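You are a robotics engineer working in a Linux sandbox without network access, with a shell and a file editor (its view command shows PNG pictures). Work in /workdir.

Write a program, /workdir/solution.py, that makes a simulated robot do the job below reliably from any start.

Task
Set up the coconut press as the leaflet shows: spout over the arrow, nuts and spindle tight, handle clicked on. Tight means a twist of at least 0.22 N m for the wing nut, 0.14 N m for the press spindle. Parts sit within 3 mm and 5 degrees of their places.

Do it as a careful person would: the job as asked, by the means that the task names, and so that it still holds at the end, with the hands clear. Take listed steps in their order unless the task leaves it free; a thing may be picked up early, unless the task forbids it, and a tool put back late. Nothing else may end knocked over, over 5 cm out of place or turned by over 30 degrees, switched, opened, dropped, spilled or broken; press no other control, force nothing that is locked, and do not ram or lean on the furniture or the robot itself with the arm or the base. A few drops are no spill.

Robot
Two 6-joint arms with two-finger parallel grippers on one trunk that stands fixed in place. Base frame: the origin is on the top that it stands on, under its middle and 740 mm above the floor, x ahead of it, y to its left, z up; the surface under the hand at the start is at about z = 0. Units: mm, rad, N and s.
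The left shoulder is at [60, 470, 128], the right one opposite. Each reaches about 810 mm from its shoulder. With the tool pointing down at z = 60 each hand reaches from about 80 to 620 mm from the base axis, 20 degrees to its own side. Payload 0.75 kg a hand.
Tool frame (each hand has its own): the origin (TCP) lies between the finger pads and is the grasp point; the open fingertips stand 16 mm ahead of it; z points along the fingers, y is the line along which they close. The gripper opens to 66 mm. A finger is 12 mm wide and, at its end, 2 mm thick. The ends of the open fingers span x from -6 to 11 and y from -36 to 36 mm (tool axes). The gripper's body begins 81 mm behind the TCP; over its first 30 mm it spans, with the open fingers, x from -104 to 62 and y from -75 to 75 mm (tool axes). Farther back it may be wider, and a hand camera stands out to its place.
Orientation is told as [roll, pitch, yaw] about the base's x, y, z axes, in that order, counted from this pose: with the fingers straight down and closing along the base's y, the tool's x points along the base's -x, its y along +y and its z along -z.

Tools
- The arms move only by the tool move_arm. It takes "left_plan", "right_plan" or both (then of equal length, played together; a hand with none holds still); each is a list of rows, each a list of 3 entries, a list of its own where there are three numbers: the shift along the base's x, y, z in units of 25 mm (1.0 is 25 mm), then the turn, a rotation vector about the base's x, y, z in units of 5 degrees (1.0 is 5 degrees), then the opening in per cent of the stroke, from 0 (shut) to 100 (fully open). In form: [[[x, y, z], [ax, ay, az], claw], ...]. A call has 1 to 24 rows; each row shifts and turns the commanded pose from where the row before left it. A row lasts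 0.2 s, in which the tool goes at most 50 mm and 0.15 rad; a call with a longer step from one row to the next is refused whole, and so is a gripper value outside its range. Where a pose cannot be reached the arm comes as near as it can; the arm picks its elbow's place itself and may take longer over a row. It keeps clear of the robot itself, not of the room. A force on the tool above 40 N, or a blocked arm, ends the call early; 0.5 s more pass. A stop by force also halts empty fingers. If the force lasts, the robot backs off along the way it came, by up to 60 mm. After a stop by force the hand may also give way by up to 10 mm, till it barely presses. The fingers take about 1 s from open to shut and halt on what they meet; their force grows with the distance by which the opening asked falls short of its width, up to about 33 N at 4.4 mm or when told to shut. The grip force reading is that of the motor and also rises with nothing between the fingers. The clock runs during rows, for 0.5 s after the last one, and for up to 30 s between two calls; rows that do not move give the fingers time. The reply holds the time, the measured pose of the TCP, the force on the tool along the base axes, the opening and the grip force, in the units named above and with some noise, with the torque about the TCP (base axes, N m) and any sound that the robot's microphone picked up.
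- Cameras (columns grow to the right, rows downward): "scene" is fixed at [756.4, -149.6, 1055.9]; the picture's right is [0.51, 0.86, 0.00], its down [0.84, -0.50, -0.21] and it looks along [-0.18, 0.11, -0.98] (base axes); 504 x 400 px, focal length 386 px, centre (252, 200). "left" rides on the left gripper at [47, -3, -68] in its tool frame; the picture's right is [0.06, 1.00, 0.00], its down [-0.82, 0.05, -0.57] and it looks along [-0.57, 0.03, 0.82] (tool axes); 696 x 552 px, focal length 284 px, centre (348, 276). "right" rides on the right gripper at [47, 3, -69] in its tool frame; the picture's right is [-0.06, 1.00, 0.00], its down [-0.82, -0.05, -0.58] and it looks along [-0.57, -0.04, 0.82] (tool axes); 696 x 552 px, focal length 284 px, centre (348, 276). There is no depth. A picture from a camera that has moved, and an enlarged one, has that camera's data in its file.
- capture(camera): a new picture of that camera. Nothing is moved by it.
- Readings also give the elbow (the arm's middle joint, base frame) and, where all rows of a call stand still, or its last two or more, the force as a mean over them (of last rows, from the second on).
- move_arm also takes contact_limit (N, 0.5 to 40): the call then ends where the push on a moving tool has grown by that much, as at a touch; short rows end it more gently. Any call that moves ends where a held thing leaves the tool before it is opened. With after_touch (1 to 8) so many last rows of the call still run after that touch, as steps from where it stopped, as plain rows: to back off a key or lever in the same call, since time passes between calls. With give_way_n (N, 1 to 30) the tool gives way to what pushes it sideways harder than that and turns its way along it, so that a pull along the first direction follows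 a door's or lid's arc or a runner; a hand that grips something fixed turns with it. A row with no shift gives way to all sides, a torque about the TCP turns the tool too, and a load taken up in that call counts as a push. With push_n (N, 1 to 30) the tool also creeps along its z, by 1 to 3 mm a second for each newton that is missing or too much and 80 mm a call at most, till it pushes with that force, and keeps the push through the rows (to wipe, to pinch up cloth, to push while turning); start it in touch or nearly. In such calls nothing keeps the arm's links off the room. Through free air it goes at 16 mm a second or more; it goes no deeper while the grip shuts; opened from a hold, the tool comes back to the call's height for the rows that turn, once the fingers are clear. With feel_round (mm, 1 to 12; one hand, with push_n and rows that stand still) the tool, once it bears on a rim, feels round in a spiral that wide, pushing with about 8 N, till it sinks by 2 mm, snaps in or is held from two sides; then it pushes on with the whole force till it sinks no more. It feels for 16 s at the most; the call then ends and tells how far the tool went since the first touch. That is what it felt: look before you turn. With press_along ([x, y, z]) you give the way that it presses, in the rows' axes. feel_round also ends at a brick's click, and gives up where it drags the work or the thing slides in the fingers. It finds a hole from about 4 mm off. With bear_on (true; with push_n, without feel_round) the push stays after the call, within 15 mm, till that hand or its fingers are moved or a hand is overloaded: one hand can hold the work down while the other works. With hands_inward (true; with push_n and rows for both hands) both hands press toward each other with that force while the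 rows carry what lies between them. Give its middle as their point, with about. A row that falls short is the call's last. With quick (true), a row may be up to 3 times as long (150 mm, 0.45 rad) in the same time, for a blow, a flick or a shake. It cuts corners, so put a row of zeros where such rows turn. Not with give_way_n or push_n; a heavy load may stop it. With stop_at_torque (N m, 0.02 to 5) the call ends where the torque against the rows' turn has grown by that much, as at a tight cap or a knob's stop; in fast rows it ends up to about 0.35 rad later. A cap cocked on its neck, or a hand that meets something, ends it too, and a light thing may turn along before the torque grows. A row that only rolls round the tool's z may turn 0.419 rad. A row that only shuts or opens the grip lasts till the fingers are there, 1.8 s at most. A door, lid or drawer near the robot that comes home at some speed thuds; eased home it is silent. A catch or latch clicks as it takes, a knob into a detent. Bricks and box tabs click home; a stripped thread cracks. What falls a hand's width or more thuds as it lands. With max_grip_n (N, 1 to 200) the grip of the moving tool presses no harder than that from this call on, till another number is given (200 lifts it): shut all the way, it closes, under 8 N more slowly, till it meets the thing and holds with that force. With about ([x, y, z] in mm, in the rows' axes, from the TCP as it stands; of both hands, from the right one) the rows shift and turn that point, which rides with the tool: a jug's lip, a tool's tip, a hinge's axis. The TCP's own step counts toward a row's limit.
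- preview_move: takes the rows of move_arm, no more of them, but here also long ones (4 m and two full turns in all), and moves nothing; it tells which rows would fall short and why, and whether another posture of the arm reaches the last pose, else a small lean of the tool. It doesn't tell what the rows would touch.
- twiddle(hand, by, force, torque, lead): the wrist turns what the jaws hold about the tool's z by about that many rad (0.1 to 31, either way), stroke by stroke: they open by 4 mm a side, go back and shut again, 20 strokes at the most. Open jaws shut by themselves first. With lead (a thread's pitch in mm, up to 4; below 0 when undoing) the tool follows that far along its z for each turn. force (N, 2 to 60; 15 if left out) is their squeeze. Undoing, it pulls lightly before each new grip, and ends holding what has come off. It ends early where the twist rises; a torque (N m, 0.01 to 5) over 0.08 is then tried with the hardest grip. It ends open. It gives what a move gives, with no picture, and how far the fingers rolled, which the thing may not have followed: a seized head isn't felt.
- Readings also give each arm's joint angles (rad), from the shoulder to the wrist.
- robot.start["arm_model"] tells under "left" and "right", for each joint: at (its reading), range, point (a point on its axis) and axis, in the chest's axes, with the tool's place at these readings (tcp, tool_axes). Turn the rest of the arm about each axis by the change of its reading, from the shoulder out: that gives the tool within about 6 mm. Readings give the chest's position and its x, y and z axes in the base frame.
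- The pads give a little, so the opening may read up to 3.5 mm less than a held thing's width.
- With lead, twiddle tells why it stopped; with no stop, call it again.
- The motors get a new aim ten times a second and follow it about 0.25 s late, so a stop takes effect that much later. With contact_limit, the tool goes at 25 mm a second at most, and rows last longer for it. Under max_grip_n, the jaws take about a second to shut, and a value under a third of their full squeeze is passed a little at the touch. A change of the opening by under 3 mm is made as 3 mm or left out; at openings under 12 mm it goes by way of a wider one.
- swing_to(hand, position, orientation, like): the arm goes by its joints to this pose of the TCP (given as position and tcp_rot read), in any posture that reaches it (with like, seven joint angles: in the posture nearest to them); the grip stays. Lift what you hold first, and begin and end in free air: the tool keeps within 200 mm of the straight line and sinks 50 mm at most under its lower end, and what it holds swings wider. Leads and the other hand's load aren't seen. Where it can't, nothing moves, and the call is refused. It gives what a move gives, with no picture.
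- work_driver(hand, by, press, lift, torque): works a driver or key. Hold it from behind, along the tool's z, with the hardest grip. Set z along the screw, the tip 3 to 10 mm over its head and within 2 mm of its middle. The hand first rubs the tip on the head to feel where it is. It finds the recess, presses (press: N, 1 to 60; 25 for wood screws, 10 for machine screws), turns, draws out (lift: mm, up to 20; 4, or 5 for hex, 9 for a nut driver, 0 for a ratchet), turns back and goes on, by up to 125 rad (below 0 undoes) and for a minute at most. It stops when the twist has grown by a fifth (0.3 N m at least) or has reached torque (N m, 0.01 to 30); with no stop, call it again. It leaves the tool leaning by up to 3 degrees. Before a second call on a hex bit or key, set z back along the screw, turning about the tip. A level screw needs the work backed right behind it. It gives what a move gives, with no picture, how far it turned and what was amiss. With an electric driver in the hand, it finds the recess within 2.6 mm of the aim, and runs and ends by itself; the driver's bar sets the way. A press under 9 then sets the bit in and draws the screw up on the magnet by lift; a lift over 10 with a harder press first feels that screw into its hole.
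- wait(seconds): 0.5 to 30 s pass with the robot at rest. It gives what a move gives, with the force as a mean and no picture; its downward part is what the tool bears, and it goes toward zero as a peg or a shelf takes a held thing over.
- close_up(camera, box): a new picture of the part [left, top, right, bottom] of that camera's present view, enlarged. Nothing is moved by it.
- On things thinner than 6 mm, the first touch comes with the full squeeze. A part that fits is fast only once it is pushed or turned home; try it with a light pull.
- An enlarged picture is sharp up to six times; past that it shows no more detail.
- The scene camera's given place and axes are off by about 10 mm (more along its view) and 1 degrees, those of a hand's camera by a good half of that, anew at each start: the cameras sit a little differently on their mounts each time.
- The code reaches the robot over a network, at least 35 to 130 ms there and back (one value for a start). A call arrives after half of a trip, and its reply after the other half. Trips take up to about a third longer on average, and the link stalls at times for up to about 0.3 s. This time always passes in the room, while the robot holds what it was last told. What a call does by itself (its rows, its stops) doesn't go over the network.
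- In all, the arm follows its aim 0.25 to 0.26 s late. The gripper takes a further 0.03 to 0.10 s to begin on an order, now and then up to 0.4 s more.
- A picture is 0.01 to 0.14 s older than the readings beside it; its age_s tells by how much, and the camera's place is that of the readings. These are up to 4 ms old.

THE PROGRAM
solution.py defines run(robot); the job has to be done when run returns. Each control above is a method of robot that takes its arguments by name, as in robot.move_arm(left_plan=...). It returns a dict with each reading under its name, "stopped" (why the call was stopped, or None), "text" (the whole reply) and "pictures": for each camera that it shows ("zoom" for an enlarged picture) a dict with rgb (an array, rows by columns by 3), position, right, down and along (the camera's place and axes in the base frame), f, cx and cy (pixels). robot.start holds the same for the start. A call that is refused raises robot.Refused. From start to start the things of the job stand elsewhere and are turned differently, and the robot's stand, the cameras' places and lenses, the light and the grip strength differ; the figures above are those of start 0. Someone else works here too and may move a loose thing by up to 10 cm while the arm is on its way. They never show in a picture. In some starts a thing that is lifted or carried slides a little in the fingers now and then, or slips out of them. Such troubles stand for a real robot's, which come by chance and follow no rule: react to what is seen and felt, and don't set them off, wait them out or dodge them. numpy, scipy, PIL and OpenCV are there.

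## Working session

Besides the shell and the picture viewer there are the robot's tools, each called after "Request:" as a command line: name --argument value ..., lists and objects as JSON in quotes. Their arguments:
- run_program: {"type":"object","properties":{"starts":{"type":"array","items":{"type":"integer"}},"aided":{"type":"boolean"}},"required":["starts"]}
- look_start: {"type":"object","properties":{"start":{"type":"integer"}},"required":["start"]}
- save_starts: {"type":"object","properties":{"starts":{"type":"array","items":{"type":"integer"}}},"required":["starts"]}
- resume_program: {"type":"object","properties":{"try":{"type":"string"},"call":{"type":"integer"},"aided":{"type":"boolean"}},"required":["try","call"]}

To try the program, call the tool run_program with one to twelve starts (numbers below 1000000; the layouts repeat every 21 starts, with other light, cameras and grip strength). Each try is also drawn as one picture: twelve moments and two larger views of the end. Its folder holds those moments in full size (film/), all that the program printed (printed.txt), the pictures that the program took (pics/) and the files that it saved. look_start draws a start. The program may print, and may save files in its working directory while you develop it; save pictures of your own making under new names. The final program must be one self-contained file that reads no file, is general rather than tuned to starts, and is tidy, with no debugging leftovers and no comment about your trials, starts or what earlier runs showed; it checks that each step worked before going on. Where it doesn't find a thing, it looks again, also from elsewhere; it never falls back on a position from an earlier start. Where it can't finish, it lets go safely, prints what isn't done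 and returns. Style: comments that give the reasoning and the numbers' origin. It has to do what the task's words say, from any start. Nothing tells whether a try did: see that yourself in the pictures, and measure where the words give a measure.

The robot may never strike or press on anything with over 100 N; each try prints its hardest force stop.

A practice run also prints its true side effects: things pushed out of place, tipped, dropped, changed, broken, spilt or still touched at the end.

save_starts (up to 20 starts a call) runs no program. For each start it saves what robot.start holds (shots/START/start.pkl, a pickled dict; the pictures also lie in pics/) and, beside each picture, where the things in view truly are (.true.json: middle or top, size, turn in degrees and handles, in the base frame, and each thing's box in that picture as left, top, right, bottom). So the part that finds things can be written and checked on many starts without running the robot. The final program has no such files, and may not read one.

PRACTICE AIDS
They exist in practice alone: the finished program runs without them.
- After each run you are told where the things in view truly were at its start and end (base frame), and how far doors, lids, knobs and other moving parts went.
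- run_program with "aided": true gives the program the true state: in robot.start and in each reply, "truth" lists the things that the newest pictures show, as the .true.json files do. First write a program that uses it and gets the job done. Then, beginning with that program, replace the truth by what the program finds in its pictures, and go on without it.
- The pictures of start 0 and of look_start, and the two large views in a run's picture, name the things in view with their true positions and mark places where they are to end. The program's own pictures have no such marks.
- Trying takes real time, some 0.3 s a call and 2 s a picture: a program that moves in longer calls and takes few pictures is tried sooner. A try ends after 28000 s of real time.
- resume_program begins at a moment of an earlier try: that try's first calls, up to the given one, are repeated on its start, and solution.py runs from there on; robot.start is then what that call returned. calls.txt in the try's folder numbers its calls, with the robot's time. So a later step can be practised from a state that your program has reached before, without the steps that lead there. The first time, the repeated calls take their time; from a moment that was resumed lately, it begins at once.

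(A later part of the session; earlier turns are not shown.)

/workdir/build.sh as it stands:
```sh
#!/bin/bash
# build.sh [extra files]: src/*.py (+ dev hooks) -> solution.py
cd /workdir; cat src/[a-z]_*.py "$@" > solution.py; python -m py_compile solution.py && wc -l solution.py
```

```bash
cd /workdir && cat src/e_arm.py src/f_bench.py
```

```text
# ---------------------------------------------------------------- the arms

OPEN = 65.9
# How far each joint's aim has to lead before friction lets it move; from sweeps in small steps.
FRICTION = np.array([6.5, 14., 5., 3., 3., 7.]) * 1e-3
# The joints' stiffness in N mm per rad; from how far the tool gives under a known push.
STIFFNESS = np.array([45., 265., 227., 10., 37., 10.]) * 1e3
# What the joint offsets don't explain of the tool's true pose; it changes along the way.
STRAY = spread(.2, .2, .7, .7)


def reading(reply, side):
    axes = Rotation.from_euler('xyz', reply[side + '_tcp_rot']).as_matrix() @ np.diag([-1., 1., -1.])
    return frame(axes, reply[side + '_position'])


class Camera(Body):
    def __init__(self, known, name, parent, place, covariance, picture):
        super().__init__(known, parent, place, covariance)
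        self.name, self.nominal, self.wide = name, place, picture


class Arm:
    """Moves the true tool, as the filter knows it, against friction and sag."""

    def __init__(self, robot, side, known):
        self.robot, self.side, start = robot, side, robot.start
        self.stand = Body(known, None, np.eye(4), spread(.25, .25, 5., 4.))
        self.links = Linkage(known, self.stand, start['arm_model'][side], np.array(start['chest position']))
        self.tool = Body(known, self.links, np.eye(4), STRAY)
        picture = Picture(start['pictures'][side])
        self.camera = Camera(known, side, self.tool, inv(reading(start, side)) @ picture.read,
                             spread(.4, .4, 4., 6.), picture)
        self.held, self.claw = None, 100.
        self.take_reply(start)
        self.sag = np.array([0., -.018, -.011, 0., -.002, 0.])  # a first guess, which every free move mends
        self.aim = self.links.q + self.sag

    def take_pose(self, T):
        step = numbers(inv(self.links.tool(self.links.q)) @ T)
        self.links.q = self.links.angles(T)
        way = norm(step[3:]) + 200 * norm(step[:3])
        if way > .5:
            keep = np.exp(-way / 250)
            self.tool.place = motion(keep * numbers(self.tool.place))
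            # The second term is the step of the joints' encoders.
            self.tool.loosen((1 - keep ** 2) * STRAY + spread(.04, .04, .25, .25), keep)

    def take_reply(self, reply):
        self.take_pose(reading(reply, self.side))
        self.gap, self.force = reply[self.side + '_finger_gap'], np.array(reply[self.side + '_ft_force'])
        self.torque, self.reply = np.array(reply[self.side + '_torque']), reply

    def pose(self):
        return self.tool.pose()

    def angles(self, T):
        """The readings at which the true tool stands at T."""
        return self.links.angles(inv(self.stand.pose()) @ T @ inv(self.tool.place)) - self.links.offsets

    def pose_at(self, q):
        return self.stand.pose() @ self.links.tool(q + self.links.offsets) @ self.tool.place

    def carrying(self, T):
        """The tool's pose that brings the held thing to T."""
        return T @ inv(self.held.place)

    def slack(self, q):
        """The least that any joint has left, in rad, to its limit, a straight elbow or a straight wrist."""
        low, high = self.links.limits.T
        return min((q - low).min(), (high - q).min(), q[2] - .2, q[4] - .25)

    def raised(self, T, z):
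        """The pose T lifted to at least the height z, and drawn toward the shoulder till it is in reach."""
        T = shift(z=max(z - T[2, 3], 0)) @ T
        wrist = apply(T, (0, 0, -self.links.lengths[2])) - apply(self.stand.pose(), self.links.shoulder)
        over = norm(wrist[:2]) - np.sqrt(max((self.links.lengths[:2].sum() - 10) ** 2 - wrist[2] ** 2, 0))
        return shift(*-unit(wrist[:2]) * max(over, 0)) @ T

    def rows(self, aims):
        rows = []
        for aim in aims:
            A, B = self.links.tool(self.aim), self.links.tool(aim)
            turn = A[:3, :3] @ numbers(inv(A) @ B)[:3]
            rows.append([((B - A)[:3, 3] / 25).tolist(), (turn / (5 * DEG)).tolist(), self.claw])
            self.aim = aim
        return rows

    def dense(self, aims, pace):
        """The aims with more between them, so that no row is longer than pace mm or 0.14 rad."""
        dense = []
        for a, b in zip([self.aim, *aims], aims):
            n = 1
            while True:
                path = np.linspace(a, b, n + 1)
                tools = [self.links.tool(q) for q in path]
                steps = np.array([numbers(inv(A) @ B) for A, B in zip(tools, tools[1:])])
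                over = max(norm(steps[:, 3:], axis=1).max() / pace, norm(steps[:, :3], axis=1).max() / .14)
                if over <= 1:
                    break
                n = max(n + 1, int(n * over))
            dense += list(path[1:])
        return dense

    def play(self, aims, pace=30., **options):
        """Sends the aims. True if all of them ran."""
        aims = self.dense(aims, pace)
        for k in range(0, len(aims), 24):
            self.take_reply(self.robot.move_arm(**{self.side + '_plan': self.rows(aims[k:k + 24])}, **options))
            if self.reply['stopped']:
                self.aim = self.links.q.copy()
                return False
        return True

    def lead(self, path):
        """The aims that make the joints follow a path of readings."""
        path = np.array(path)
        rate = np.diff(path, axis=0, prepend=[self.links.q]) * len(path)
        return path + self.sag + FRICTION * np.clip(rate / .002, -1, 1)

    def give(self, force):
        """How far the aims have to lie beyond the readings for the tool to press with this force."""
        return self.links.twists().T @ np.r_[np.cross(self.pose()[:3, 3], force), force] / STIFFNESS

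    def follow(self, path, pace=30., free=True):
        """Goes through a path of readings. In free air the miss at the end mends the sag."""
        aims = self.lead(path)
        done = self.play(aims, pace)
        if done and free:
            driven = np.abs(aims[-1] - path[-1] - self.sag) > .9 * FRICTION
            self.sag += driven * np.clip(.7 * (path[-1] - self.links.q), -.02, .02)
        return done

    def straight(self, goal, start=None):
        start = self.pose() if start is None else start
        step = numbers(inv(start) @ goal)
        n = 1 + int(max(norm(step[3:]) / 15, norm(step[:3]) / .1))
        return [self.angles(between(start, goal, k / n)) for k in range(1, n + 1)]

    def line(self, goal, pace=15., free=True):
        return self.follow(self.straight(goal), pace, free)

    def settle(self, goal, body=None, within=(1., 1.5, 1., 2.), tries=8):
        """Brings the tool, or a body that it holds, to the goal. within: tilt, yaw (deg), level, height (mm).

        A joint that moves lands about 0.002 rad off, so each step moves only those joints that
        gain more than that; for the last millimetre these are mostly the wrist's.
        """
        body, scale = body or self.tool, np.sqrt(np.diag(spread(*within)))
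        for attempt in range(tries + 1):
            at = body.pose()
            miss = np.r_[at[:3, :3] @ numbers(inv(at) @ goal)[:3], (goal - at)[:3, 3]] / scale
            worst = max(norm(miss[:2]), abs(miss[2]), norm(miss[3:5]), abs(miss[5]))
            if worst <= 1 or attempt == tries:
                return worst <= 1
            J = adjoint(shift(*-at[:3, 3])) @ self.links.twists() / scale[:, None]
            steps = []
            for choice in range(1, 64):
                moving = (choice >> np.arange(6)) % 2
                step = np.linalg.lstsq(J * moving, miss, rcond=None)[0] * moving
                steps.append((norm(J @ step - miss) ** 2 + norm(J * moving * .002) ** 2, step))
            step = min(steps, key=lambda s: s[0])[1]
            if not self.follow([self.links.q + np.clip(step, -.1, .1)]):
                return False

    def anchor(self):
        """Sets the aim anew, in free air: rows only add to it, and a stop leaves it unknown."""
        T = self.links.tool(self.aim)
        orientation = Rotation.from_matrix(T[:3, :3] @ np.diag([-1., 1., -1.])).as_euler('xyz')
        self.take_reply(self.robot.swing_to(hand=self.side, position=T[:3, 3].tolist(),
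                                            orientation=orientation.tolist()))

    def relax(self):
        """Takes the load off the tool, so that it doesn't spring when the fingers open."""
        self.play([self.links.q + self.sag])

    def grip(self, gap, **options):
        self.claw = float(np.clip(100 * gap / OPEN, 0, 100))
        self.play([self.aim], **options)

    def solids(self, q=None, gap=None):
        """The fingers, the hand and the two links with their poses."""
        q = self.links.q if q is None else q
        frames = [self.stand.pose() @ F for F in self.links.frames(q + self.links.offsets)]
        fingers, T = finger_shape(round(self.gap if gap is None else gap, 1)), frames[-1] @ self.tool.place
        return [(fingers, T), (HAND, T), (LINK, frames[1]), (LINK, frames[2])]


def pointing(yaw, lean=0.):
    """A tool pose at the origin: fingers down and turned by yaw, their tips leaning ahead by lean.

    The lean is about the line along which they close, so the pads stay upright; the hand's
    camera is on the low side.
    """
    return spin(2, yaw) @ spin(1, np.pi - lean)


# ---------------------------------------------------------------- looking

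class Bench:
    """The arms, the cameras and the things on the table."""

    def __init__(self, robot):
        self.robot, self.known = robot, Filter()
        self.left, self.right = self.arms = [Arm(robot, side, self.known) for side in ('left', 'right')]
        picture = Picture(robot.start['pictures']['scene'])
        self.scene = Camera(self.known, 'scene', None, picture.read, spread(.8, .8, 8., 14.), picture)
        half, quarter = np.pi, np.pi / 2
        self.things = [Thing(self.known, *kind) for kind in (
            ('base', base_shape(), half), ('leaflet', leaflet_shape(), 2 * half),
            ('board', slab_shape(10), half), ('rack', slab_shape(29), half),
            ('pan', pan_shape(), 2 * half), ('basket', basket_shape(), 0), ('plate', plate_shape(), 0),
            ('bundle', bundle_shape(), 0), ('beam', beam_shape(), half), ('handle', handle_shape(), half),
            ('spindle', spindle_shape(), quarter), ('wing nut', nut_shape(), half), ('wing nut', nut_shape(), half))]
        (self.base, self.leaflet, self.board, self.rack, self.pan, self.basket, self.plate, self.bundle,
         self.beam, self.handle, self.spindle, *self.nuts) = self.things

    def shoot(self, camera, points=None, margin=0.):
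        """A new picture; enlarged to just show these points of the room and a margin in mm."""
        if points is None:
            data = self.robot.capture(camera=camera.name)['pictures'][camera.name]
        else:
            wide, C = camera.wide, apply(inv(camera.pose()), points)
            uv, pad = wide.project(C), margin * wide.f / np.maximum(C[:, 2:], 30)
            lo, hi = np.clip([(uv - pad).min(0), (uv + pad).max(0)], 0, wide.size)
            half = wide.size / 2 * np.clip(((hi - lo) / wide.size).max(), 1 / 6, 1)
            middle = np.clip((lo + hi) / 2, half, wide.size - half)
            box = np.round(np.r_[middle - half, middle + half]).astype(int).tolist()
            data = self.robot.close_up(camera=camera.name, box=box)['pictures']['zoom']
        picture = Picture(data)
        for arm in self.arms:
            if camera is arm.camera:  # the joints may have crept since the last move
                arm.take_pose(picture.read @ inv(camera.nominal))
        return picture

    def matcher(self, camera, picture, thing):
        """A matcher that leaves out what the arms and the other things hide."""
        view = inv(camera.pose())
        screens = [(other.shape, view @ other.pose(), 0.) for other in self.things if other.found and other is not thing]
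        for arm in self.arms:
            if camera is arm.camera:
                screens.append((finger_shape(round(arm.gap, 1)), view @ arm.pose(), -.7))
            else:
                screens += [(shape, view @ T, -4.) for shape, T in arm.solids()]
        return Matcher(picture, thing.shape, screens)

    def accept(self, camera, body, seen, information):
        # However many pixels agree, a shape is no truer than about 0.2 mm and 0.2 degrees.
        floor = spread(.2, .2, .2, .2)
        self.known.update(body, camera, seen, np.linalg.solve(np.eye(6) + information @ floor, information))

    def observe(self, camera, picture, thing, least=.35):
        """Looks for the thing where it is expected, and learns from it. True if it is there."""
        matcher = self.matcher(camera, picture, thing)
        # A search that is too narrow ends on the wrong edges, so it covers more than the doubt.
        share, seen, information = matcher.find(inv(camera.pose()) @ thing.pose(), 3 * self.known.doubt(thing, camera))
        if share >= least:
            self.accept(camera, thing, seen, information)
        return share >= least

    def observe_fingers(self, arm, picture):
        """The fingers in their own camera's picture tell where that camera sits on the hand."""
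        matcher = Matcher(picture, finger_edges(arm.gap))
        share, seen, information = matcher.find(inv(arm.camera.place), self.known.doubt(arm.tool, arm.camera))
        if share > .6:
            self.accept(arm.camera, arm.tool, seen, information)
        return share > .6

    def resting(self, thing, x, y, yaw):
        """The pose of a thing that stands at this place, and the doubt that goes with it."""
        z, doubt = 0., spread(.05, 10., 30., .1)
        if thing in (self.base, self.leaflet, self.board, self.rack):
            return shift(x, y, z) @ spin(2, yaw), doubt
        radius = np.abs(thing.shape.skin[:, 0]).max()
        for slab in (self.board, self.rack):
            u, v, _ = apply(inv(slab.pose()), (x, y, 0))
            outside, top = max(abs(u) - 130, abs(v) - 150), slab.shape.skin[:, 2].max()
            if slab.found and outside < -6:
                z = top
            elif slab.found and outside < radius and slab is self.board:  # it may stand aslant on the edge
                z, doubt = .7 * top, spread(8., 10., 30., 2.5)
        if thing is self.spindle and z > 20:
            z -= 24  # it stands in a hole of the rack
        return shift(x, y, z) @ spin(2, yaw), doubt

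    def candidates(self, camera, picture, thing, area, yaws):
        """The likeliest poses of the thing within the area (x0, x1, y0, y1): (share, pose, information)."""
        matcher, view = self.matcher(camera, picture, thing), inv(camera.pose())
        distance = norm(apply(view, (np.mean(area[:2]), np.mean(area[2:]), 0)))
        stride, pixel = min(70., distance / 8), distance / picture.f
        size = norm(thing.shape.skin[:, :2], axis=1).max()
        cell = int(np.clip(size / 25 / pixel, 2, 6))
        bare, slid = Matcher(picture, thing.shape), []
        for x in np.arange(area[0] + stride / 2, area[1] + stride / 2, stride):
            for y in np.arange(area[2] + stride / 2, area[3] + stride / 2, stride):
                for yaw in yaws:
                    T = view @ self.resting(thing, x, y, yaw)[0]
                    slid.append(bare.slide(T, spread(0, 0, 30., 0), .7 * stride / pixel, cell))
        found, tried = [], []
        for _, T in sorted(slid, key=lambda s: -s[0]):
            W = camera.pose() @ T
            if any(norm(W[:2, 3] - V[:2, 3]) < 8 and abs(wrap(yaw_of(W) - yaw_of(V))) < .3 for V in tried):
                continue
            if self.occupied(thing, W):
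                continue
            tried.append(W)
            W, doubt = self.resting(thing, *W[:2, 3], yaw_of(W))
            found.append(matcher.find(view @ W, spread(.7, 0, 0, 5.) + np.minimum(doubt, spread(8., 4., 4., 3.))))
            if len(tried) == 5:
                break
        return sorted(found, key=lambda f: -f[0])

    def occupied(self, thing, T):
        """Whether another part is known to be where this one would be."""
        if thing in (self.leaflet, self.board, self.rack):
            return False
        others = [t for t in self.things if t.found and t not in (thing, self.leaflet, self.board, self.rack)]
        return any(t.shape.distance(apply(inv(t.pose()) @ T, thing.shape.skin)).min() < -1.2
                   or norm(t.pose()[:3, 3] - T[:3, 3]) < 15 for t in others)

    def search(self, thing, views, yaw=(0., np.pi), least=.4):
        """Finds a thing that is turned by yaw[0] +- yaw[1] in one of the views (camera, picture, area)."""
        size = norm(thing.shape.skin[:, :2], axis=1).max()
        span = min(2 * yaw[1], thing.period)
        n = 1 + int(span * np.clip(size / 10, 3, 12))
        yaws = yaw[0] + span * ((np.arange(n) + .5) / n - .5)
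        thing.found = False
        found = [(*f, camera) for camera, picture, area in views
                 for f in self.candidates(camera, picture, thing, area, yaws) if f[0] >= least]
        if found:
            _, seen, information, camera = max(found, key=lambda f: f[0])
            W = camera.pose() @ seen
            thing.put(None, *self.resting(thing, *W[:2, 3], yaw_of(W)))
            self.accept(camera, thing, seen, information)
            thing.found = True
        return thing.found
```

```bash
cd /workdir && cat src/g_plan.py
```

```text
# ---------------------------------------------------------------- planning

class Room:
    """What one arm has to keep clear of."""

    def __init__(self, bench, arm, moved=None, alone=False):
        """moved: other poses for some things, None for those that are gone. alone: the other arm will give way."""
        poses = {thing: thing.pose() for thing in bench.things if thing.found and thing is not arm.held}
        self.arm, self.solids = arm, [(t.shape, T) for t, T in (poses | (moved or {})).items() if T is not None]
        if not alone:
            self.solids += [solid for other in bench.arms if other is not arm for solid in other.solids()]

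    def distance(self, shape, T):
        return min(apart(shape, T, *solid) for solid in self.solids)

    def clearance(self, q, gap=None, loaded=False):
        """The room round the arm. The fingers are known best, so they get 6 mm for free; the links lose 5."""
        solids = self.arm.solids(q, gap)
        if loaded:
            solids.append((self.arm.held.shape, solids[0][1] @ self.arm.held.place))
        return min(min(self.distance(shape, T), apply(T, shape.skin)[:, 2].min()) + bonus
                   for (shape, T), bonus in zip(solids, (6, 0, -5, -5, 6)))

    def strain(self, poses):
        """A cost for being near the end of the reach or of a joint in these poses; inf beyond them."""
        angles = [self.arm.angles(T) for T in poses]
        slack = min(self.arm.slack(q) for q in angles)
        # With a slack of 0.15 the wrist can still go 6 mm farther out, for what a closer look shows.
        return 3 * max(.5 - slack, 0) + .1 * abs(angles[0][5]) if slack > .15 else np.inf

    def best(self, choices, gap, limit=np.inf):
        """Of the choices (cost, poses of the tool, anything) the cheapest that the arm can do, or None."""
        ranked = sorted(((cost + self.strain(poses), k) for k, (cost, poses, _) in enumerate(choices)))
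        best = None
        for cost, k in ranked:
            if cost >= limit:
                break
            room = np.inf
            for T in choices[k][1]:
                room = min(room, self.clearance(self.arm.angles(T), gap)) if room > 7 else room
            cost += .1 * max(15 - room, 0)
            if room > 7 and cost < limit:
                limit, best = cost, (cost, choices[k][2])
        return best

    def route(self, goal):
        """Up, across and down to the goal, as low as leaves 22 mm: three paths of readings."""
        arm, start, routes = self.arm, self.arm.pose(), []
        loaded = arm.held is not None
        ends = [(T[:3, 3], self.clearance(arm.angles(T), loaded=loaded)) for T in (start, goal)]
        for z in range(int(min(start[2, 3], goal[2, 3])), 380, 25):
            a, b = (T if z <= T[2, 3] else arm.raised(T, z) for T in (start, goal))
            qa, qb = arm.angles(a), arm.angles(b)
            legs = [arm.straight(a), list(np.linspace(qa, qb, 2 + int(np.abs(qb - qa).max() / .06))[1:]),
                    arm.straight(goal, b)]
            if min(arm.slack(q) for q in legs[0][1:] + legs[1] + legs[2]) < -.05:
                continue
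            spare = np.inf
            for q in legs[0] + legs[1] + legs[2]:
                at = arm.pose_at(q)[:3, 3]
                # Near its ends the way can't have more room than they have.
                wanted = min(22., *(room - 2 + .1 * norm(at - p) for p, room in ends))
                spare = min(spare, self.clearance(q, loaded=loaded) - wanted)
                if spare < -12:
                    break
            routes.append((spare, legs))
            if spare >= 0:
                break
        spare, legs = max(routes, key=lambda r: r[0], default=(-np.inf, None))
        if spare < -12:
            raise Trouble(f'the {arm.side} arm finds no free way')
        return legs


class Hold:
    """The ways to grip a thing.

    point: what comes between the pads, depth mm behind the fingers' ends. width: the thing's
    thickness there. play: how much wider the fingers come. closing: the turns about the point's
    vertical, with 0 for closing along y. round_by: the turns of all that about the thing's axis.
    """

    def __init__(self, point, depth, width, play, closing=(0,), round_by=(0,), leans=(0, 10, 20, 30, 40, -10, -20),
                 sideways=(0,), force=200):
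        self.width, self.opening, self.force = width, min(width + play, OPEN), force
        # The pads' middle lies 3 mm along the tool's x. A lean to the side turns them off the
        # faces that they grip, so it costs most.
        self.grasps = sorted(
            ((abs(lean) / (40 if lean > 0 else 25) + abs(side) / 6,
              spin(2, a * DEG) @ shift(*point) @ spin(2, b * DEG) @ spin(0, side * DEG)
              @ pointing(0, lean * DEG) @ shift(-3, 0, depth - 16))
             for a in round_by for b in closing for lean in leans for side in sideways), key=lambda g: g[0])


HOLDS = {
    'pan': Hold((50.7, 0, 19), 7, 2.7, 15, (90, -90), [a for a in range(0, 360, 15) if abs(a - 270) > 20],
                sideways=(0, 5, -5, 10, -10)),
    'basket': Hold((34.5, 0, 61), 9, 3, 15, (90, -90), sideways=(0, 5, -5, 10, -10)),
    # Soft food keeps a dent from about 7 N on.
    'bundle': Hold((0, 0, 42), 5, 57, 15, leans=(0, 10, 20, 30, 40, 50, 60), force=5),
    'plate': Hold((0, 0, 26), 10, 22.2, 18, leans=(0, 10, 20, 30, 40, 50)),
    'beam': Hold((0, 0, 11), 6, 30, 16, sideways=(0, 4, -4, 8, -8, 12, -12)),
    'wing nut': Hold((0, 0, 17), 8, 38, 14, (90,)),  # by the ends of its wings
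    'spindle': Hold((0, 0, 66), 7, 31.5, 16),
    'handle': Hold((0, 0, 10), 5, 24, 16),
}


def twins(period):
    """The turns about its z that leave a thing as it is."""
    return [spin(2, a) for a in np.arange(0, 2 * np.pi - .01, period or 15 * DEG)]


def lifted(T, *heights):
    return [shift(z=z) @ T for z in heights]


def plan_transfer(bench, thing, lift, goals, rises, arms):
    """The arm and the grasp with which to lift the thing and lower it to one of the goals, or None."""
    hold, limit, plan = HOLDS[thing.name], np.inf, None
    for arm in arms:
        here, there = Room(bench, arm, alone=True), Room(bench, arm, {thing: None}, alone=True)
        for cost, G in hold.grasps:
            if cost >= limit:
                break
            takes = [(cost, lifted(thing.pose() @ S @ G, 0, lift), S @ G) for S in twins(thing.period)]
            puts = [(0., lifted(goal @ G, *rises), None) for goal in goals]
            least = min(there.strain(poses) for _, poses, _ in puts)
            take = least < np.inf and here.best(takes, hold.opening, limit - least)
            put = take and there.best(puts, hold.width + 10, limit - take[0])
            if put:
                limit, plan = take[0] + put[0], (arm, take[1])
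    return plan
```

```bash
cd /workdir && cat src/h_job.py dev/r3.py dev/hook.py mk.sh
```

```text
# ---------------------------------------------------------------- the job

# Areas of the table as (x0, x1, y0, y1); the scene camera takes one enlarged picture of each.
RIGHT, MIDDLE, LEFT = (310, 730, -510, -80), (230, 720, -200, 220), (370, 730, 90, 500)


def corners(area):
    return np.array([(x, y, z) for x in area[:2] for y in area[2:] for z in (0, 60)], float)


class Job(Bench):
    def travel(self, arm, goal):
        for leg in Room(self, arm).route(goal):
            if np.abs(leg[-1] - arm.links.q).max() > .01 and not arm.follow(leg, 25. if arm.held else 40.):
                raise Trouble(f"the {arm.side} arm was stopped: {arm.reply['stopped']}")

    def parking(self, arm):
        """In front of the shoulder, where the arm hides nothing from the scene camera."""
        return shift(300, 500 * np.sign(arm.links.shoulder[1]), 260) @ pointing(0)

    def park(self, arm):
        if norm((arm.pose() - self.parking(arm))[:3, 3]) > 40:
            self.travel(arm, self.parking(arm))

    def look(self, arm, *things, at=None, margin=12.):
        """One picture by the hand's camera, enlarged on the first thing. True if that one was seen."""
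        picture = self.shoot(arm.camera, things[0].skin() if at is None else at, margin)
        return [self.observe(arm.camera, picture, thing) for thing in things][0]

    def survey(self):
        for arm in self.arms:
            arm.anchor()
            arm.follow([arm.angles(self.parking(arm))], 45.)
        shots = {area: self.shoot(self.scene, corners(area)) for area in (RIGHT, MIDDLE, LEFT)}
        facing = (np.pi / 2, .4)
        for thing, shot, area in ((self.base, MIDDLE, (430, 640, -100, 180)), (self.rack, LEFT, (480, 620, 200, 410)),
                                  (self.board, RIGHT, (480, 620, -400, -190)),
                                  (self.leaflet, MIDDLE, (220, 360, -80, 130))):
            if not self.search(thing, [(self.scene, shots[shot], area)], facing):
                raise Trouble(f'the {thing.name} was not found')
        for thing in (self.pan, self.basket, self.plate):
            self.search(thing, [(self.scene, shots[RIGHT], RIGHT)])
        for thing in (self.beam, self.handle, self.spindle, *self.nuts):
            self.search(thing, [(self.scene, shots[LEFT], LEFT)], least=.3)
        self.search(self.bundle, [(self.scene, shots[area], area) for area in (RIGHT, MIDDLE)])

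    def viewpoints(self, arm, point, distance):
        """Poses of the tool, within reach, from which its camera sees the point just past the fingertips."""
        leans = [spin(2, a * DEG) @ spin(1, -b * DEG) @ spin(2, -a * DEG) for a in range(0, 360, 30) for b in (20, 40)]
        turns = [R @ pointing(roll * DEG) for R in [np.eye(4), *leans] for roll in range(0, 360, 45)]
        poses = [shift(*point - apply(R @ arm.camera.place, distance * unit((0, -.35, 1)))) @ R for R in turns]
        return [T for T in poses if arm.slack(arm.angles(T)) > .15]

    def find(self, thing):
        """Looks for a thing that is not where it was: first round that place, then all over the table."""
        thing.found = False
        for arm in self.arms:
            if arm.pose()[2, 3] < 150:
                arm.line(arm.raised(arm.pose(), 170))
            self.park(arm)
        x, y = thing.pose()[:2, 3]
        for areas in ([(x - 130, x + 130, y - 130, y + 130)], [RIGHT, MIDDLE, LEFT]):
            if self.search(thing, [(self.scene, self.shoot(self.scene, corners(area)), area) for area in areas]):
                return
        raise Trouble(f'the {thing.name} was not found')

    def calibrate(self, arm):
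        """Looks at the base three times, each time from where the tool's true pose is least certain."""
        def doubt(T):
            here, arm.links.q = arm.links.q, arm.angles(T)
            total = np.trace(self.known.doubt(arm.tool, self.base)[3:, 3:])
            arm.links.q = here
            return total

        tried, seen = [], 0
        while seen < 3:
            room = Room(self, arm)
            poses = sorted(self.viewpoints(arm, apply(self.base.pose(), (0, 0, 50)), 280), key=doubt, reverse=True)
            # Before the first look the hand may be 25 mm from where it is read.
            poses = (T for T in poses if room.clearance(arm.angles(T)) > 34
                     and all(norm(T - U) > 30 for U in tried))
            tried.append(next(poses, None))
            if tried[-1] is None or len(tried) > 6:
                raise Trouble(f'the {arm.side} camera does not show the base')
            self.travel(arm, tried[-1])
            picture = self.shoot(arm.camera)
            seen += self.observe_fingers(arm, picture) and self.observe(arm.camera, picture, self.base, least=.5)
        self.park(arm)

    def workplace(self):
        """Where both hands reach down onto the press: as near to the leaflet as it goes, midway between them."""
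        leaflet, others = self.leaflet.pose(), (self.rack, self.board)
        places = []
        for y in range(-40, 60, 5):
            along = (y - leaflet[1, 3]) / leaflet[1, 0]
            T = leaflet @ shift(along, -80)
            T = shift(*T[:2, 3]) @ spin(2, yaw_of(T))
            room = min(apart(self.base.shape, T, thing.shape, thing.pose()) for thing in others)
            places.append((abs(y - 10) + 10 * max(10 - room, 0), T))
        return min(places, key=lambda place: place[0])[1]

    def post_grasp(self, arm, goal):
        """A grasp low on the arm's post, in the base's frame, that works from here to the goal."""
        x = POST_X * np.sign(self.base.pose()[1, 0] * arm.links.shoulder[1])
        here, there = Room(self, arm), Room(self, arm, {self.base: goal})
        grasps = [((z - 45) / 30 + abs(lean - 45) / 40, shift(x, 0, z) @ pointing(yaw * DEG, lean * DEG) @ shift(-3))
                  for z in (45, 55, 65, 75, 85) for lean in (20, 30, 40, 50, 60) for yaw in range(0, 360, 15)]
        choices = [(cost + there.strain([goal @ G]), [self.base.pose() @ G @ shift(z=z) for z in (0, -30, -60)], G)
                   for cost, G in grasps]
        choices = [c for c in choices if c[0] < np.inf and there.clearance(arm.angles(goal @ c[2]), 40) > 7]
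        best = here.best(choices, 40)
        if not best:
            raise Trouble(f'the {arm.side} hand cannot get at its post')
        return best[1]

    def together(self, aims):
        """Plays one aim for each arm at the same time."""
        n = max(len(arm.dense([aim], 12.)) for arm, aim in zip(self.arms, aims))
        reply = self.robot.move_arm(**{arm.side + '_plan': arm.rows(np.linspace(arm.aim, aim, n + 1)[1:])
                                       for arm, aim in zip(self.arms, aims)})
        for arm in self.arms:
            arm.take_reply(reply)
        if reply['stopped']:
            raise Trouble(f"the arms were stopped: {reply['stopped']}")

    def fetch_base(self):
        """Slides the base into reach, each hand pulling at one post."""
        goal, base = self.workplace(), self.base
        grasps = [self.post_grasp(arm, goal) for arm in self.arms]
        for arm, G in zip(self.arms, grasps):
            arm.grip(40)
            self.travel(arm, base.pose() @ G @ shift(z=-60))
            if not self.look(arm, base):
                raise Trouble('the base is not where it was')
            arm.line(base.pose() @ G)
            arm.settle(base.pose() @ G, within=(2., 2., 1.5, 3.))
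        for arm in self.arms:
            arm.grip(0)
            if abs(arm.gap - 14) > 3:
                raise Trouble(f'the {arm.side} hand missed its post')
        start = base.pose()
        grasps = [inv(start) @ arm.pose() for arm in self.arms]
        n = 1 + int(norm((goal - start)[:3, 3]) / 15)
        pulls = [5 * unit((goal - start)[:3, 3]) for _ in self.arms]  # it slides at about 15 N in all
        for k in range(1, n + 4):
            wanted = [between(start, goal, min(k / n, 1)) @ G for G in grasps]
            self.together([arm.lead([arm.angles(T)])[0] + arm.give(pull)
                           for arm, T, pull in zip(self.arms, wanted, pulls)])
            behind = np.array([(T - arm.pose())[:3, 3] * (1, 1, 0) for arm, T in zip(self.arms, wanted)])
            # The posts keep their distance, so an error in it must not make the arms fight.
            across = unit((wanted[0] - wanted[1])[:3, 3] * (1, 1, 0))
            behind -= np.outer((behind - behind.mean(0)) @ across, across)
            if k >= n and max(norm(behind, axis=1)) < 4:
                break
            for pull, way in zip(pulls, behind):
                pull += np.clip(.15 * way, -2, 2)
        self.together([arm.links.q + arm.sag for arm in self.arms])
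        left, right = (apply(arm.pose() @ inv(G), (G[0, 3], 0, 0)) for arm, G in zip(self.arms, grasps))
        across = (left - right) * np.sign(grasps[0][0, 3])
        base.put(None, shift(*(left + right)[:2] / 2) @ spin(2, np.arctan2(across[1], across[0])),
                 spread(.05, 3., 5., .1))
        for arm in self.arms:
            arm.grip(40)
            arm.line(arm.pose() @ shift(z=-60))
            if not self.look(arm, base):
                raise Trouble('the base is not where it was pulled to')
        for arm in self.arms:
            self.park(arm)


    def take(self, thing, arm, grasp, lift):
        """Grips the thing, lifts it and sees how it sits in the hand."""
        hold = HOLDS[thing.name]
        arm.grip(hold.opening, max_grip_n=200)
        self.travel(arm, thing.pose() @ grasp @ shift(z=-55))
        thing.loosen(spread(4. if tilt_of(thing.pose()) > DEG else .5, 6., 3., 1.))
        for back in (-25, 0):
            if not self.look(arm, thing):
                raise Trouble(f'the {thing.name} is not where it was')
            arm.line(thing.pose() @ grasp @ shift(z=back))
            arm.settle(thing.pose() @ grasp @ shift(z=back), within=(2., 2., 1.2, 1.5))
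        arm.grip(0, max_grip_n=hold.force)
        print('   gap', arm.gap, arm.reply[arm.side + '_finger_force'])
        if abs(arm.gap - hold.width) > 5:
            raise Trouble(f'the fingers missed the {thing.name}')
        thing.hand_to(arm.tool, spread(3., 3., 1.5, 1.))
        arm.held = thing
        arm.line(shift(z=lift) @ arm.pose(), 8., free=False)
        if not self.look(arm, thing):
            raise Trouble(f'the {thing.name} is not in the hand')

    def lower(self, arm, seat):
        """Carries the held thing over its seat and lets it down into it."""
        thing = arm.held
        choices = [(0., lifted(arm.carrying(seat.pose() @ S), seat.release, seat.rise), S) for S in twins(seat.period)]
        best = Room(self, arm).best(choices, arm.gap)
        if not best:
            raise Trouble(f'the {thing.name} cannot be brought to its place in this grip')

        def over(z):
            return seat.pose() @ best[1] @ shift(z=z)

        def look():
            thing.loosen(spread(1.5, 1.5, 1., 1.))
            if not self.look(arm, thing, *seat.marks, at=np.vstack([thing.skin(), apply(over(0), thing.shape.skin)])):
                raise Trouble(f'the {thing.name} is not in the hand')
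            x = numbers(inv(over(0)) @ thing.pose())
            print('   at', x[:3] / DEG, x[3:], 'sd', np.sqrt(np.diag(self.known.doubt(thing, seat.parent))) * [57, 57, 57, 1, 1, 1], 'f', arm.force, 'hand', numbers(thing.place)[3:])
            return x[5]

        self.travel(arm, arm.carrying(over(seat.rise)))
        look()
        arm.line(arm.carrying(over(seat.mouth + 10)), 10.)
        for attempt in range(5):
            arm.settle(over(seat.mouth + 6), thing, (1., seat.within[1], 1.5, 2.))
            look()
            ok = arm.settle(over(seat.mouth + 3), thing, seat.within)
            x = numbers(inv(over(0)) @ thing.pose()); print('   settled', ok, x[:3] / DEG, x[3:])
            arm.line(arm.carrying(over(seat.release - seat.press)), 3., free=False)
            if look() < seat.release + 2.5:
                return
        raise Trouble(f'the {thing.name} does not go into its place')

    def let_go(self, arm, parent):
        thing, hold = arm.held, HOLDS[arm.held.name]
        arm.relax()
        arm.grip(hold.opening, max_grip_n=200)
        thing.hand_to(parent, spread(2., 2., 1., 1.5))
        arm.held = None
        arm.line(arm.raised(arm.pose() @ shift(z=-45), 0))

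    def fit(self, thing, seat):
        goals = [seat.pose() @ S for S in twins(seat.period)]
        lift = 35 if thing is self.spindle else 20
        for attempt in range(2):
            plan = plan_transfer(self, thing, lift, goals, (seat.release, seat.rise), self.arms)
            arm, grasp = plan
            print(thing.name, arm.side, 'lean', np.arcsin(-grasp[2, 0]) / DEG, np.arcsin(grasp[2, 1]) / DEG)
            for other in self.arms:
                if other is not arm:
                    self.park(other)
            try:
                self.take(thing, arm, grasp, lift)
                break
            except Trouble:
                self.find(thing)
        self.lower(arm, seat)
        if 'nut' in thing.name or thing is self.spindle or thing is self.handle: return arm
        self.let_go(arm, seat.parent)
        if seat.release:
            thing.place = thing.place @ shift(z=-seat.release)
            thing.loosen(spread(3., 0, 2., 3.))
        self.look(arm, thing, *seat.marks, at=np.vstack([thing.skin(), seat.parent.skin()]))
        x = numbers(inv(seat.pose()) @ thing.pose()); print('   FINAL', tilt_of(inv(seat.pose()) @ thing.pose()) / DEG, x[:3] / DEG, x[3:])


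class Seat:
    """A thing's place on its parent.

    Heights count from the final one. mouth: where the thing enters. rise: where it clears the
    posts. release: where the fingers let go. press: how much deeper the arm is aimed.
    within: tilt, yaw (deg), level and height (mm) that it takes to enter. marks: what shows the place.
    """

    def __init__(self, marks, place, period, mouth, rise, within, release=0., press=4.):
        self.parent, self.marks, self.place, self.period = marks[0], marks, place, period
        self.mouth, self.rise, self.within, self.release, self.press = mouth, rise, within, release, press

    def pose(self):
        return self.parent.pose() @ self.place


def script(job):
    j=job
    steps=[('survey',j.survey),('cal',lambda:[j.calibrate(a) for a in j.arms]),('base',j.fetch_base),
      ('pan',lambda:j.fit(j.pan,Seat([j.base],shift(z=18),2*np.pi,4.8,150,(1.,1.,.6,1.5)))),
      ('basket',lambda:j.fit(j.basket,Seat([j.base,j.pan],shift(z=21.5),0,5.5,148,(1.,10.,.6,1.5)))),
      ('bundle',lambda:j.fit(j.bundle,Seat([j.base,j.basket,j.pan],shift(z=21.5),0,70,148,(2.,10.,1.,1.5),release=38,press=0))),
      ('plate',lambda:j.fit(j.plate,Seat([j.base,j.basket,j.pan],shift(z=76.5),0,15,95,(1.,10.,.5,1.5)))),
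      ('beam',lambda:j.fit(j.beam,Seat([j.base],shift(z=133),np.pi,27,42,(.7,.3,.5,1.5)))),
      ('nut',lambda:j.fit(j.nuts[0],Seat([j.beam,j.base],shift(72,0,18),0,9,24,(1.,10.,.5,1.5),release=6.)))]
    for k,(name,step) in enumerate(steps):
        if k<getattr(j,'done',0): continue
        step(); j.done=k+1; dump(j,name)

# ======== development hooks
import pickle, os, time, base64, zlib, traceback
np.set_printoptions(precision=1,suppress=True,linewidth=200)
NAMES=dict(base='coconut press base',leaflet='coconut press leaflet',board='press parts board',rack='press parts rack',pan='drip pan',basket='pierced basket',plate='pressing plate',bundle='grated coconut bundle',beam='cross beam',handle='red press handle',spindle='press spindle'); NAMES['wing nut']='wing nut'
OFF=dict(pan=(0,-14.5,13),leaflet=(0,96.5,133),base=(0,0,80),board=(0,0,5),rack=(0,0,14.5),basket=(0,0,35),plate=(0,0,18),bundle=(0,0,27.5),beam=(0,0,12),handle=(0,0,8),spindle=(0,0,44)); OFF['wing nut']=(0,0,11)
class Proxy:
    def __init__(s,r,n=0): s.r=r; s.n=n; s.start=r.start; s.Refused=r.Refused; s.truth=r.start.get('truth'); s.trace=open('trace.txt','w')
    def __getattr__(s,name):
        def call(**kw):
            o=getattr(s.r,name)(**kw); s.n+=1
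            if o.get('truth'): s.truth=o['truth']
            if o.get('stopped'): print(f'   [{s.n}] STOPPED',o['stopped'])
            t=o.get('text','')
            for line in t.split('\n'):
                if 'sound' in line.lower() or 'heard' in line.lower() or 'microphone' in line.lower(): print(f'   [{s.n}]',line[:160])
            if name=='move_arm':
                for h in('left','right'):
                    if h+'_plan' in kw: s.trace.write(f"{s.n} {h} rows {len(kw[h+'_plan'])} p {np.array(o[h+'_position'])} f {np.array(o[h+'_ft_force'])} tq {o[h+'_torque']} gap {o[h+'_finger_gap']} {o[h+'_finger_force']}\n")
                s.trace.flush()
            return o
        return call
def terr(job,thing):
    l=[t for t in job.robot.truth or [] if t['name']==NAMES[thing.name]]
    if not l: return ''
    c=apply(thing.pose(),OFF[thing.name]); t=min(l,key=lambda t:norm(c-t['centre']))
    return f" err {c-t['centre']} yaw {wrap(yaw_of(thing.pose())-t['yaw']*DEG,thing.period)/DEG if thing.period else 0:.1f} tilt {tilt_of(thing.pose())/DEG:.1f}/{t['tilt']}"
def dump(job,name):
    M=job.known.members; ix=lambda m:None if m is None else [k for k,x in enumerate(M) if x is m][0]
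    D=dict(n=job.robot.n,start=job.start0,cov=job.known.covariance,members=[dict(parent=ix(m.parent),**{k:v for k,v in vars(m).items() if k not in('known','parent','shape','wide','slot')}) for m in M],
           arms=[dict(held=ix(a.held),**{k:v for k,v in vars(a).items() if k in('claw','sag','aim','gap','force','torque')}) for a in job.arms],extra={k:v for k,v in vars(job).items() if isinstance(v,(int,float,str,np.ndarray))})
    pickle.dump(D,open(f'ck_{name}.pkl','wb')); print(f'== {name} done at call {job.robot.n}, real {time.time()-T0:.0f}s',flush=True)
def load(robot,D):
    class R: start=D['start']
    job=Job(R); job.start0=D['start']; job.robot=Proxy(robot,D['n']); M=job.known.members; job.known.covariance=D['cov']
    for m,d in zip(M,D['members']):
        vars(m).update(d); m.parent=None if d['parent'] is None else M[d['parent']]
    for a,d in zip(job.arms,D['arms']):
        vars(a).update(d); a.held=None if d['held'] is None else M[d['held']]; a.robot=job.robot
    vars(job).update(D['extra']); return job
_shoot=Bench.shoot
def shoot(self,camera,*a,**k):
    p=_shoot(self,camera,*a,**k); p.n=self.robot.n; p.im=p.rgb[:,:,::-1].copy()
    if KEEP:
        M=self.known.members
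        pickle.dump(dict(rgb=cv2.imencode('.png',p.rgb)[1],f=p.f,centre=p.centre,read=p.read,cam=camera.name,campose=camera.pose(),things=[(t.name,t.found,t.pose(),self.known.doubt(t,camera)) for t in self.things],arms=[(x.pose(),x.gap,x.links.q) for x in self.arms],truth=self.robot.truth),open(f'p{p.n:04d}.pkl','wb'))
    return p
Bench.shoot=shoot
def _dots(im,uv,col):
    for u in uv: cv2.circle(im,(int(round(u[0]*16)),int(round(u[1]*16))),14,col,-1,cv2.LINE_AA,4)
_find=Matcher.find
def find(self,*a,**k):
    global LAST; LAST=_find(self,*a,**k); return LAST
Matcher.find=find
_observe=Bench.observe
def observe(self,camera,picture,thing,*a,**k):
    ex=inv(camera.pose())@thing.pose(); m=self.matcher(camera,picture,thing)
    ok=_observe(self,camera,picture,thing,*a,**k); x=numbers(inv(ex)@LAST[1]); uv=m.visible(LAST[1],7)[1]
    if not(ok and LAST[0]>.55 and norm(x[3:])<1.5 and not VERBOSE): print(f'   [{picture.n}] {camera.name} sees {thing.name} {LAST[0]:.2f} n{len(uv)} {"" if ok else "NO "}moved {x[:3]/DEG} {x[3:]}'+terr(self,thing))
    _dots(picture.im,uv,(0,255,0) if ok else (0,0,255)); cv2.imwrite(f'o{picture.n:04d}.jpg',picture.im); return ok
Bench.observe=observe
_search=Bench.search
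def search(self,thing,*a,**k):
    ok=_search(self,thing,*a,**k)
    if not ok or VERBOSE: print('   search',thing.name,ok,thing.pose()[:3,3],terr(self,thing) if ok else '')
    return ok
Bench.search=search
KEEP=True; VERBOSE=False; CK=None; T0=time.time()
def run(robot):
    if CK: job=load(robot,pickle.loads(zlib.decompress(base64.b64decode(CK))))
    else:
        job=Job(Proxy(robot)); job.start0={k:v for k,v in robot.start.items() if k!='truth'}
        job.start0['pictures']={c:{**p,'rgb':np.zeros_like(p['rgb'])} for c,p in robot.start['pictures'].items()}
    try: script(job)
    except Exception: traceback.print_exc(file=__import__('sys').stdout)
#!/bin/bash
# mk.sh script.py [checkpoint.pkl]: development build
cd /workdir; rm -f tmp/ck.py; touch tmp/ck.py
if [ -n "$2" ]; then python - "$2" <<'P' 
import sys,base64,zlib,pickle
b=open(sys.argv[1],'rb').read(); open('/workdir/tmp/ck.py','w').write('CK=%r\n'%base64.b64encode(zlib.compress(b)).decode()); print('resume at call',pickle.loads(b)['n'])
P
fi
./build.sh dev/hook.py tmp/ck.py "$1"
```

```bash
cd /workdir && ls runs/017_start1 | head -80; tail -60 runs/017_start1/printed.txt
```

```text
calls.txt
ck_plate.pkl
film
film.png
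o0173.jpg
o0180.jpg
o0183.jpg
o0187.jpg
o0192.jpg
o0195.jpg
o0204.jpg
o0208.jpg
o0215.jpg
o0218.jpg
o0227.jpg
o0231.jpg
o0234.jpg
o0242.jpg
o0244.jpg
o0247.jpg
o0251.jpg
o0256.jpg
o0258.jpg
o0263.jpg
o0265.jpg
o0275.jpg
p0173.pkl
p0177.pkl
p0180.pkl
p0183.pkl
p0187.pkl
p0192.pkl
p0195.pkl
p0204.pkl
p0208.pkl
p0215.pkl
p0218.pkl
p0227.pkl
p0231.pkl
p0234.pkl
p0242.pkl
p0244.pkl
p0247.pkl
p0251.pkl
p0256.pkl
p0258.pkl
p0263.pkl
p0265.pkl
p0275.pkl
pics
printed.txt
solution.py
trace.txt
plate right lean 20.000000000000007 0.0
   [173] right sees plate 0.06 n236 NO moved [-0.4 -0.1 -0. ] [ -1.2 -20.    2.5] err [ 55.5 -14.7  -0. ] yaw 0.0 tilt 0.0/0
plate right lean 20.000000000000007 0.0
   gap 21.0 32.8
   at [ 0.7  0.3 -0.5] [-0.   2.2 93.4] sd [ 0.6  0.4 12.1  0.4  0.4  0.3] f [4.1 6.5 0.9] hand [11.  -0.  29.4]
   at [ 0.5 -0.   0.1] [-0.1  0.5 19.7] sd [ 0.6  0.4 12.2  0.3  0.3  0.3] f [2.8 4.8 0.4] hand [10.9 -0.  29.4]
   settled True [ 0.4 -0.3  0.3] [ 0.3 -0.1 18.7]
   at [-0.7  0.3 -0.5] [1.6 2.7 0.2] sd [ 0.5  0.4 12.3  0.3  0.3  0.3] f [0.  1.3 3.2] hand [11.3 -0.3 29.3]
   [208] right sees plate 0.68 n81 moved [ 0.2 -0.9 -0. ] [ 1.4 -1.5  0. ] err [-1.7 -3.5 -0.6] yaw 0.0 tilt 0.2/0
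   FINAL 0.17470087751695618 [  -0.1    0.2 -150.4] [ 0.1 -2.5 -0.4]
== plate done at call 208, real 499s
beam left lean 29.919452093209912 4.0
   [215] left sees beam 0.81 n299 moved [-0.1 -0.3 -0.2] [2.2 2.9 0.7] err [ 0.6 -5.2  0.2] yaw -0.2 tilt 0.2/0
   gap 29.8 33.4
   [227] left sees beam 0.45 n244 moved [ 3.1  0.1 -0.4] [-0.4  0.4  1.3] err [ 1.4 -5.6  0.3] yaw -0.3 tilt 1.8/3
   at [ 1.  -0.6  0.5] [ 0.3  0.6 43.9] sd [0.5 0.3 0.3 1.1 0.8 1. ] f [ 4.3 -5.  -3.4] hand [ 8.2  0.1 18.2]
   at [ 0.2 -0.7 -0.1] [ 0.9 -0.9 34.9] sd [0.5 0.3 0.3 1.1 0.8 1. ] f [ 1.8 -1.4 -2.6] hand [ 8.2  0.1 18.1]
   settled True [-0.1  0.  -0. ] [ 0.   0.1 29.1]
   at [ 1.1 -0.6  0.3] [ 7.4  3.3 28. ] sd [0.5 0.3 0.3 1.1 0.9 1.1] f [-0.9  4.2 18.4] hand [ 8.4  0.  17.4]
   at [-0.6  0.   0.1] [-0.9  1.  31.5] sd [0.5 0.3 0.3 1.2 0.9 1.1] f [ 2.3 -2.4 -5.4] hand [ 8.5 -0.  17.3]
   settled True [-0.5  0.1 -0.3] [-0.2  0.3 31.5]
   at [ 1.9 -0.5  0.1] [ 7.3  3.1 28. ] sd [0.5 0.3 0.3 1.2 0.9 1.1] f [-0.9  4.1 16.9] hand [ 8.7  0.1 16.6]
   at [0.5 0.1 0. ] [ 0.1 -0.5 32.8] sd [0.5 0.3 0.3 1.3 0.9 1.2] f [ 0.2 -0.7 -4.6] hand [ 8.8  0.1 16.5]
   settled True [0.2 0.4 0.3] [ 0.2  0.2 29.3]
   [256] left sees base 0.00 n8 NO moved [0. 0. 0.] [0. 0. 0.] err [-3.1 -3.5  0. ] yaw -0.9 tilt 0.0/0
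   at [ 1.5 -0.5  0.5] [ 6.9  3.7 28.1] sd [0.5 0.3 0.4 1.4 1.1 1.2] f [-2.6  3.2 18. ] hand [ 8.6  0.1 15.9]
   [258] left sees base 0.00 n0 NO moved [0. 0. 0.] [0. 0. 0.] err [-3.1 -3.5  0. ] yaw -0.9 tilt 0.0/0
   at [-0.1 -0.1 -0.2] [-0.5 -0.7 31.8] sd [0.5 0.4 0.4 1.4 1.1 1.3] f [ 1.9 -3.4 -4.9] hand [ 8.6  0.1 15.8]
   settled True [-0.3  0.1  0. ] [-0.3 -0.4 30. ]
   [263] left sees base 0.00 n0 NO moved [0. 0. 0.] [0. 0. 0.] err [-3.1 -3.5  0. ] yaw -0.9 tilt 0.0/0
   at [ 0.8 -0.5  0.1] [ 0.4  0.8 27.4] sd [0.5 0.4 0.4 1.4 1.2 1.3] f [-10.2  18.7  20.2] hand [ 8.7  0.  15. ]
   [265] left sees base 0.00 n0 NO moved [0. 0. 0.] [0. 0. 0.] err [-3.1 -3.5  0. ] yaw -0.9 tilt 0.0/0
   at [-0.1  0.1 -0.3] [-0.4 -1.4 32.6] sd [0.5 0.4 0.4 1.5 1.2 1.3] f [-2.4  3.2 -6.2] hand [ 8.7  0.  14.9]
   settled False [0.  0.4 0.1] [-0.4  0.6 29.9]
   [275] left sees base 0.00 n0 NO moved [0. 0. 0.] [0. 0. 0.] err [-3.1 -3.5  0. ] yaw -0.9 tilt 0.0/0
   at [ 1.2 -0.5  0.6] [ 6.2  4.6 27.8] sd [0.5 0.4 0.4 1.5 1.3 1.4] f [-1.7  4.5 16.7] hand [ 8.7 -0.  14.1]
Traceback (most recent call last):
  File "solution.py", line 1488, in run
    try: script(job)
         ~~~~~~^^^^^
  File "solution.py", line 1502, in script
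    step(); j.done=k+1; dump(j,name)
    ~~~~^^
  File "solution.py", line 1498, in <lambda>
    ('beam',lambda:j.fit(j.beam,Seat([j.base],shift(z=133),np.pi,27,42,(.7,.3,.5,1.5)))),
                   ~~~~~^^^^^^^^^^^^^^^^^^^^^^^^^^^^^^^^^^^^^^^^^^^^^^^^^^^^^^^^^^^^^^^
  File "solution.py", line 1389, in fit
    self.lower(arm, seat)
    ~~~~~~~~~~^^^^^^^^^^^
  File "solution.py", line 1364, in lower
    raise Trouble(f'the {thing.name} does not go into its place')
<run_path>.Trouble: the beam does not go into its place
```

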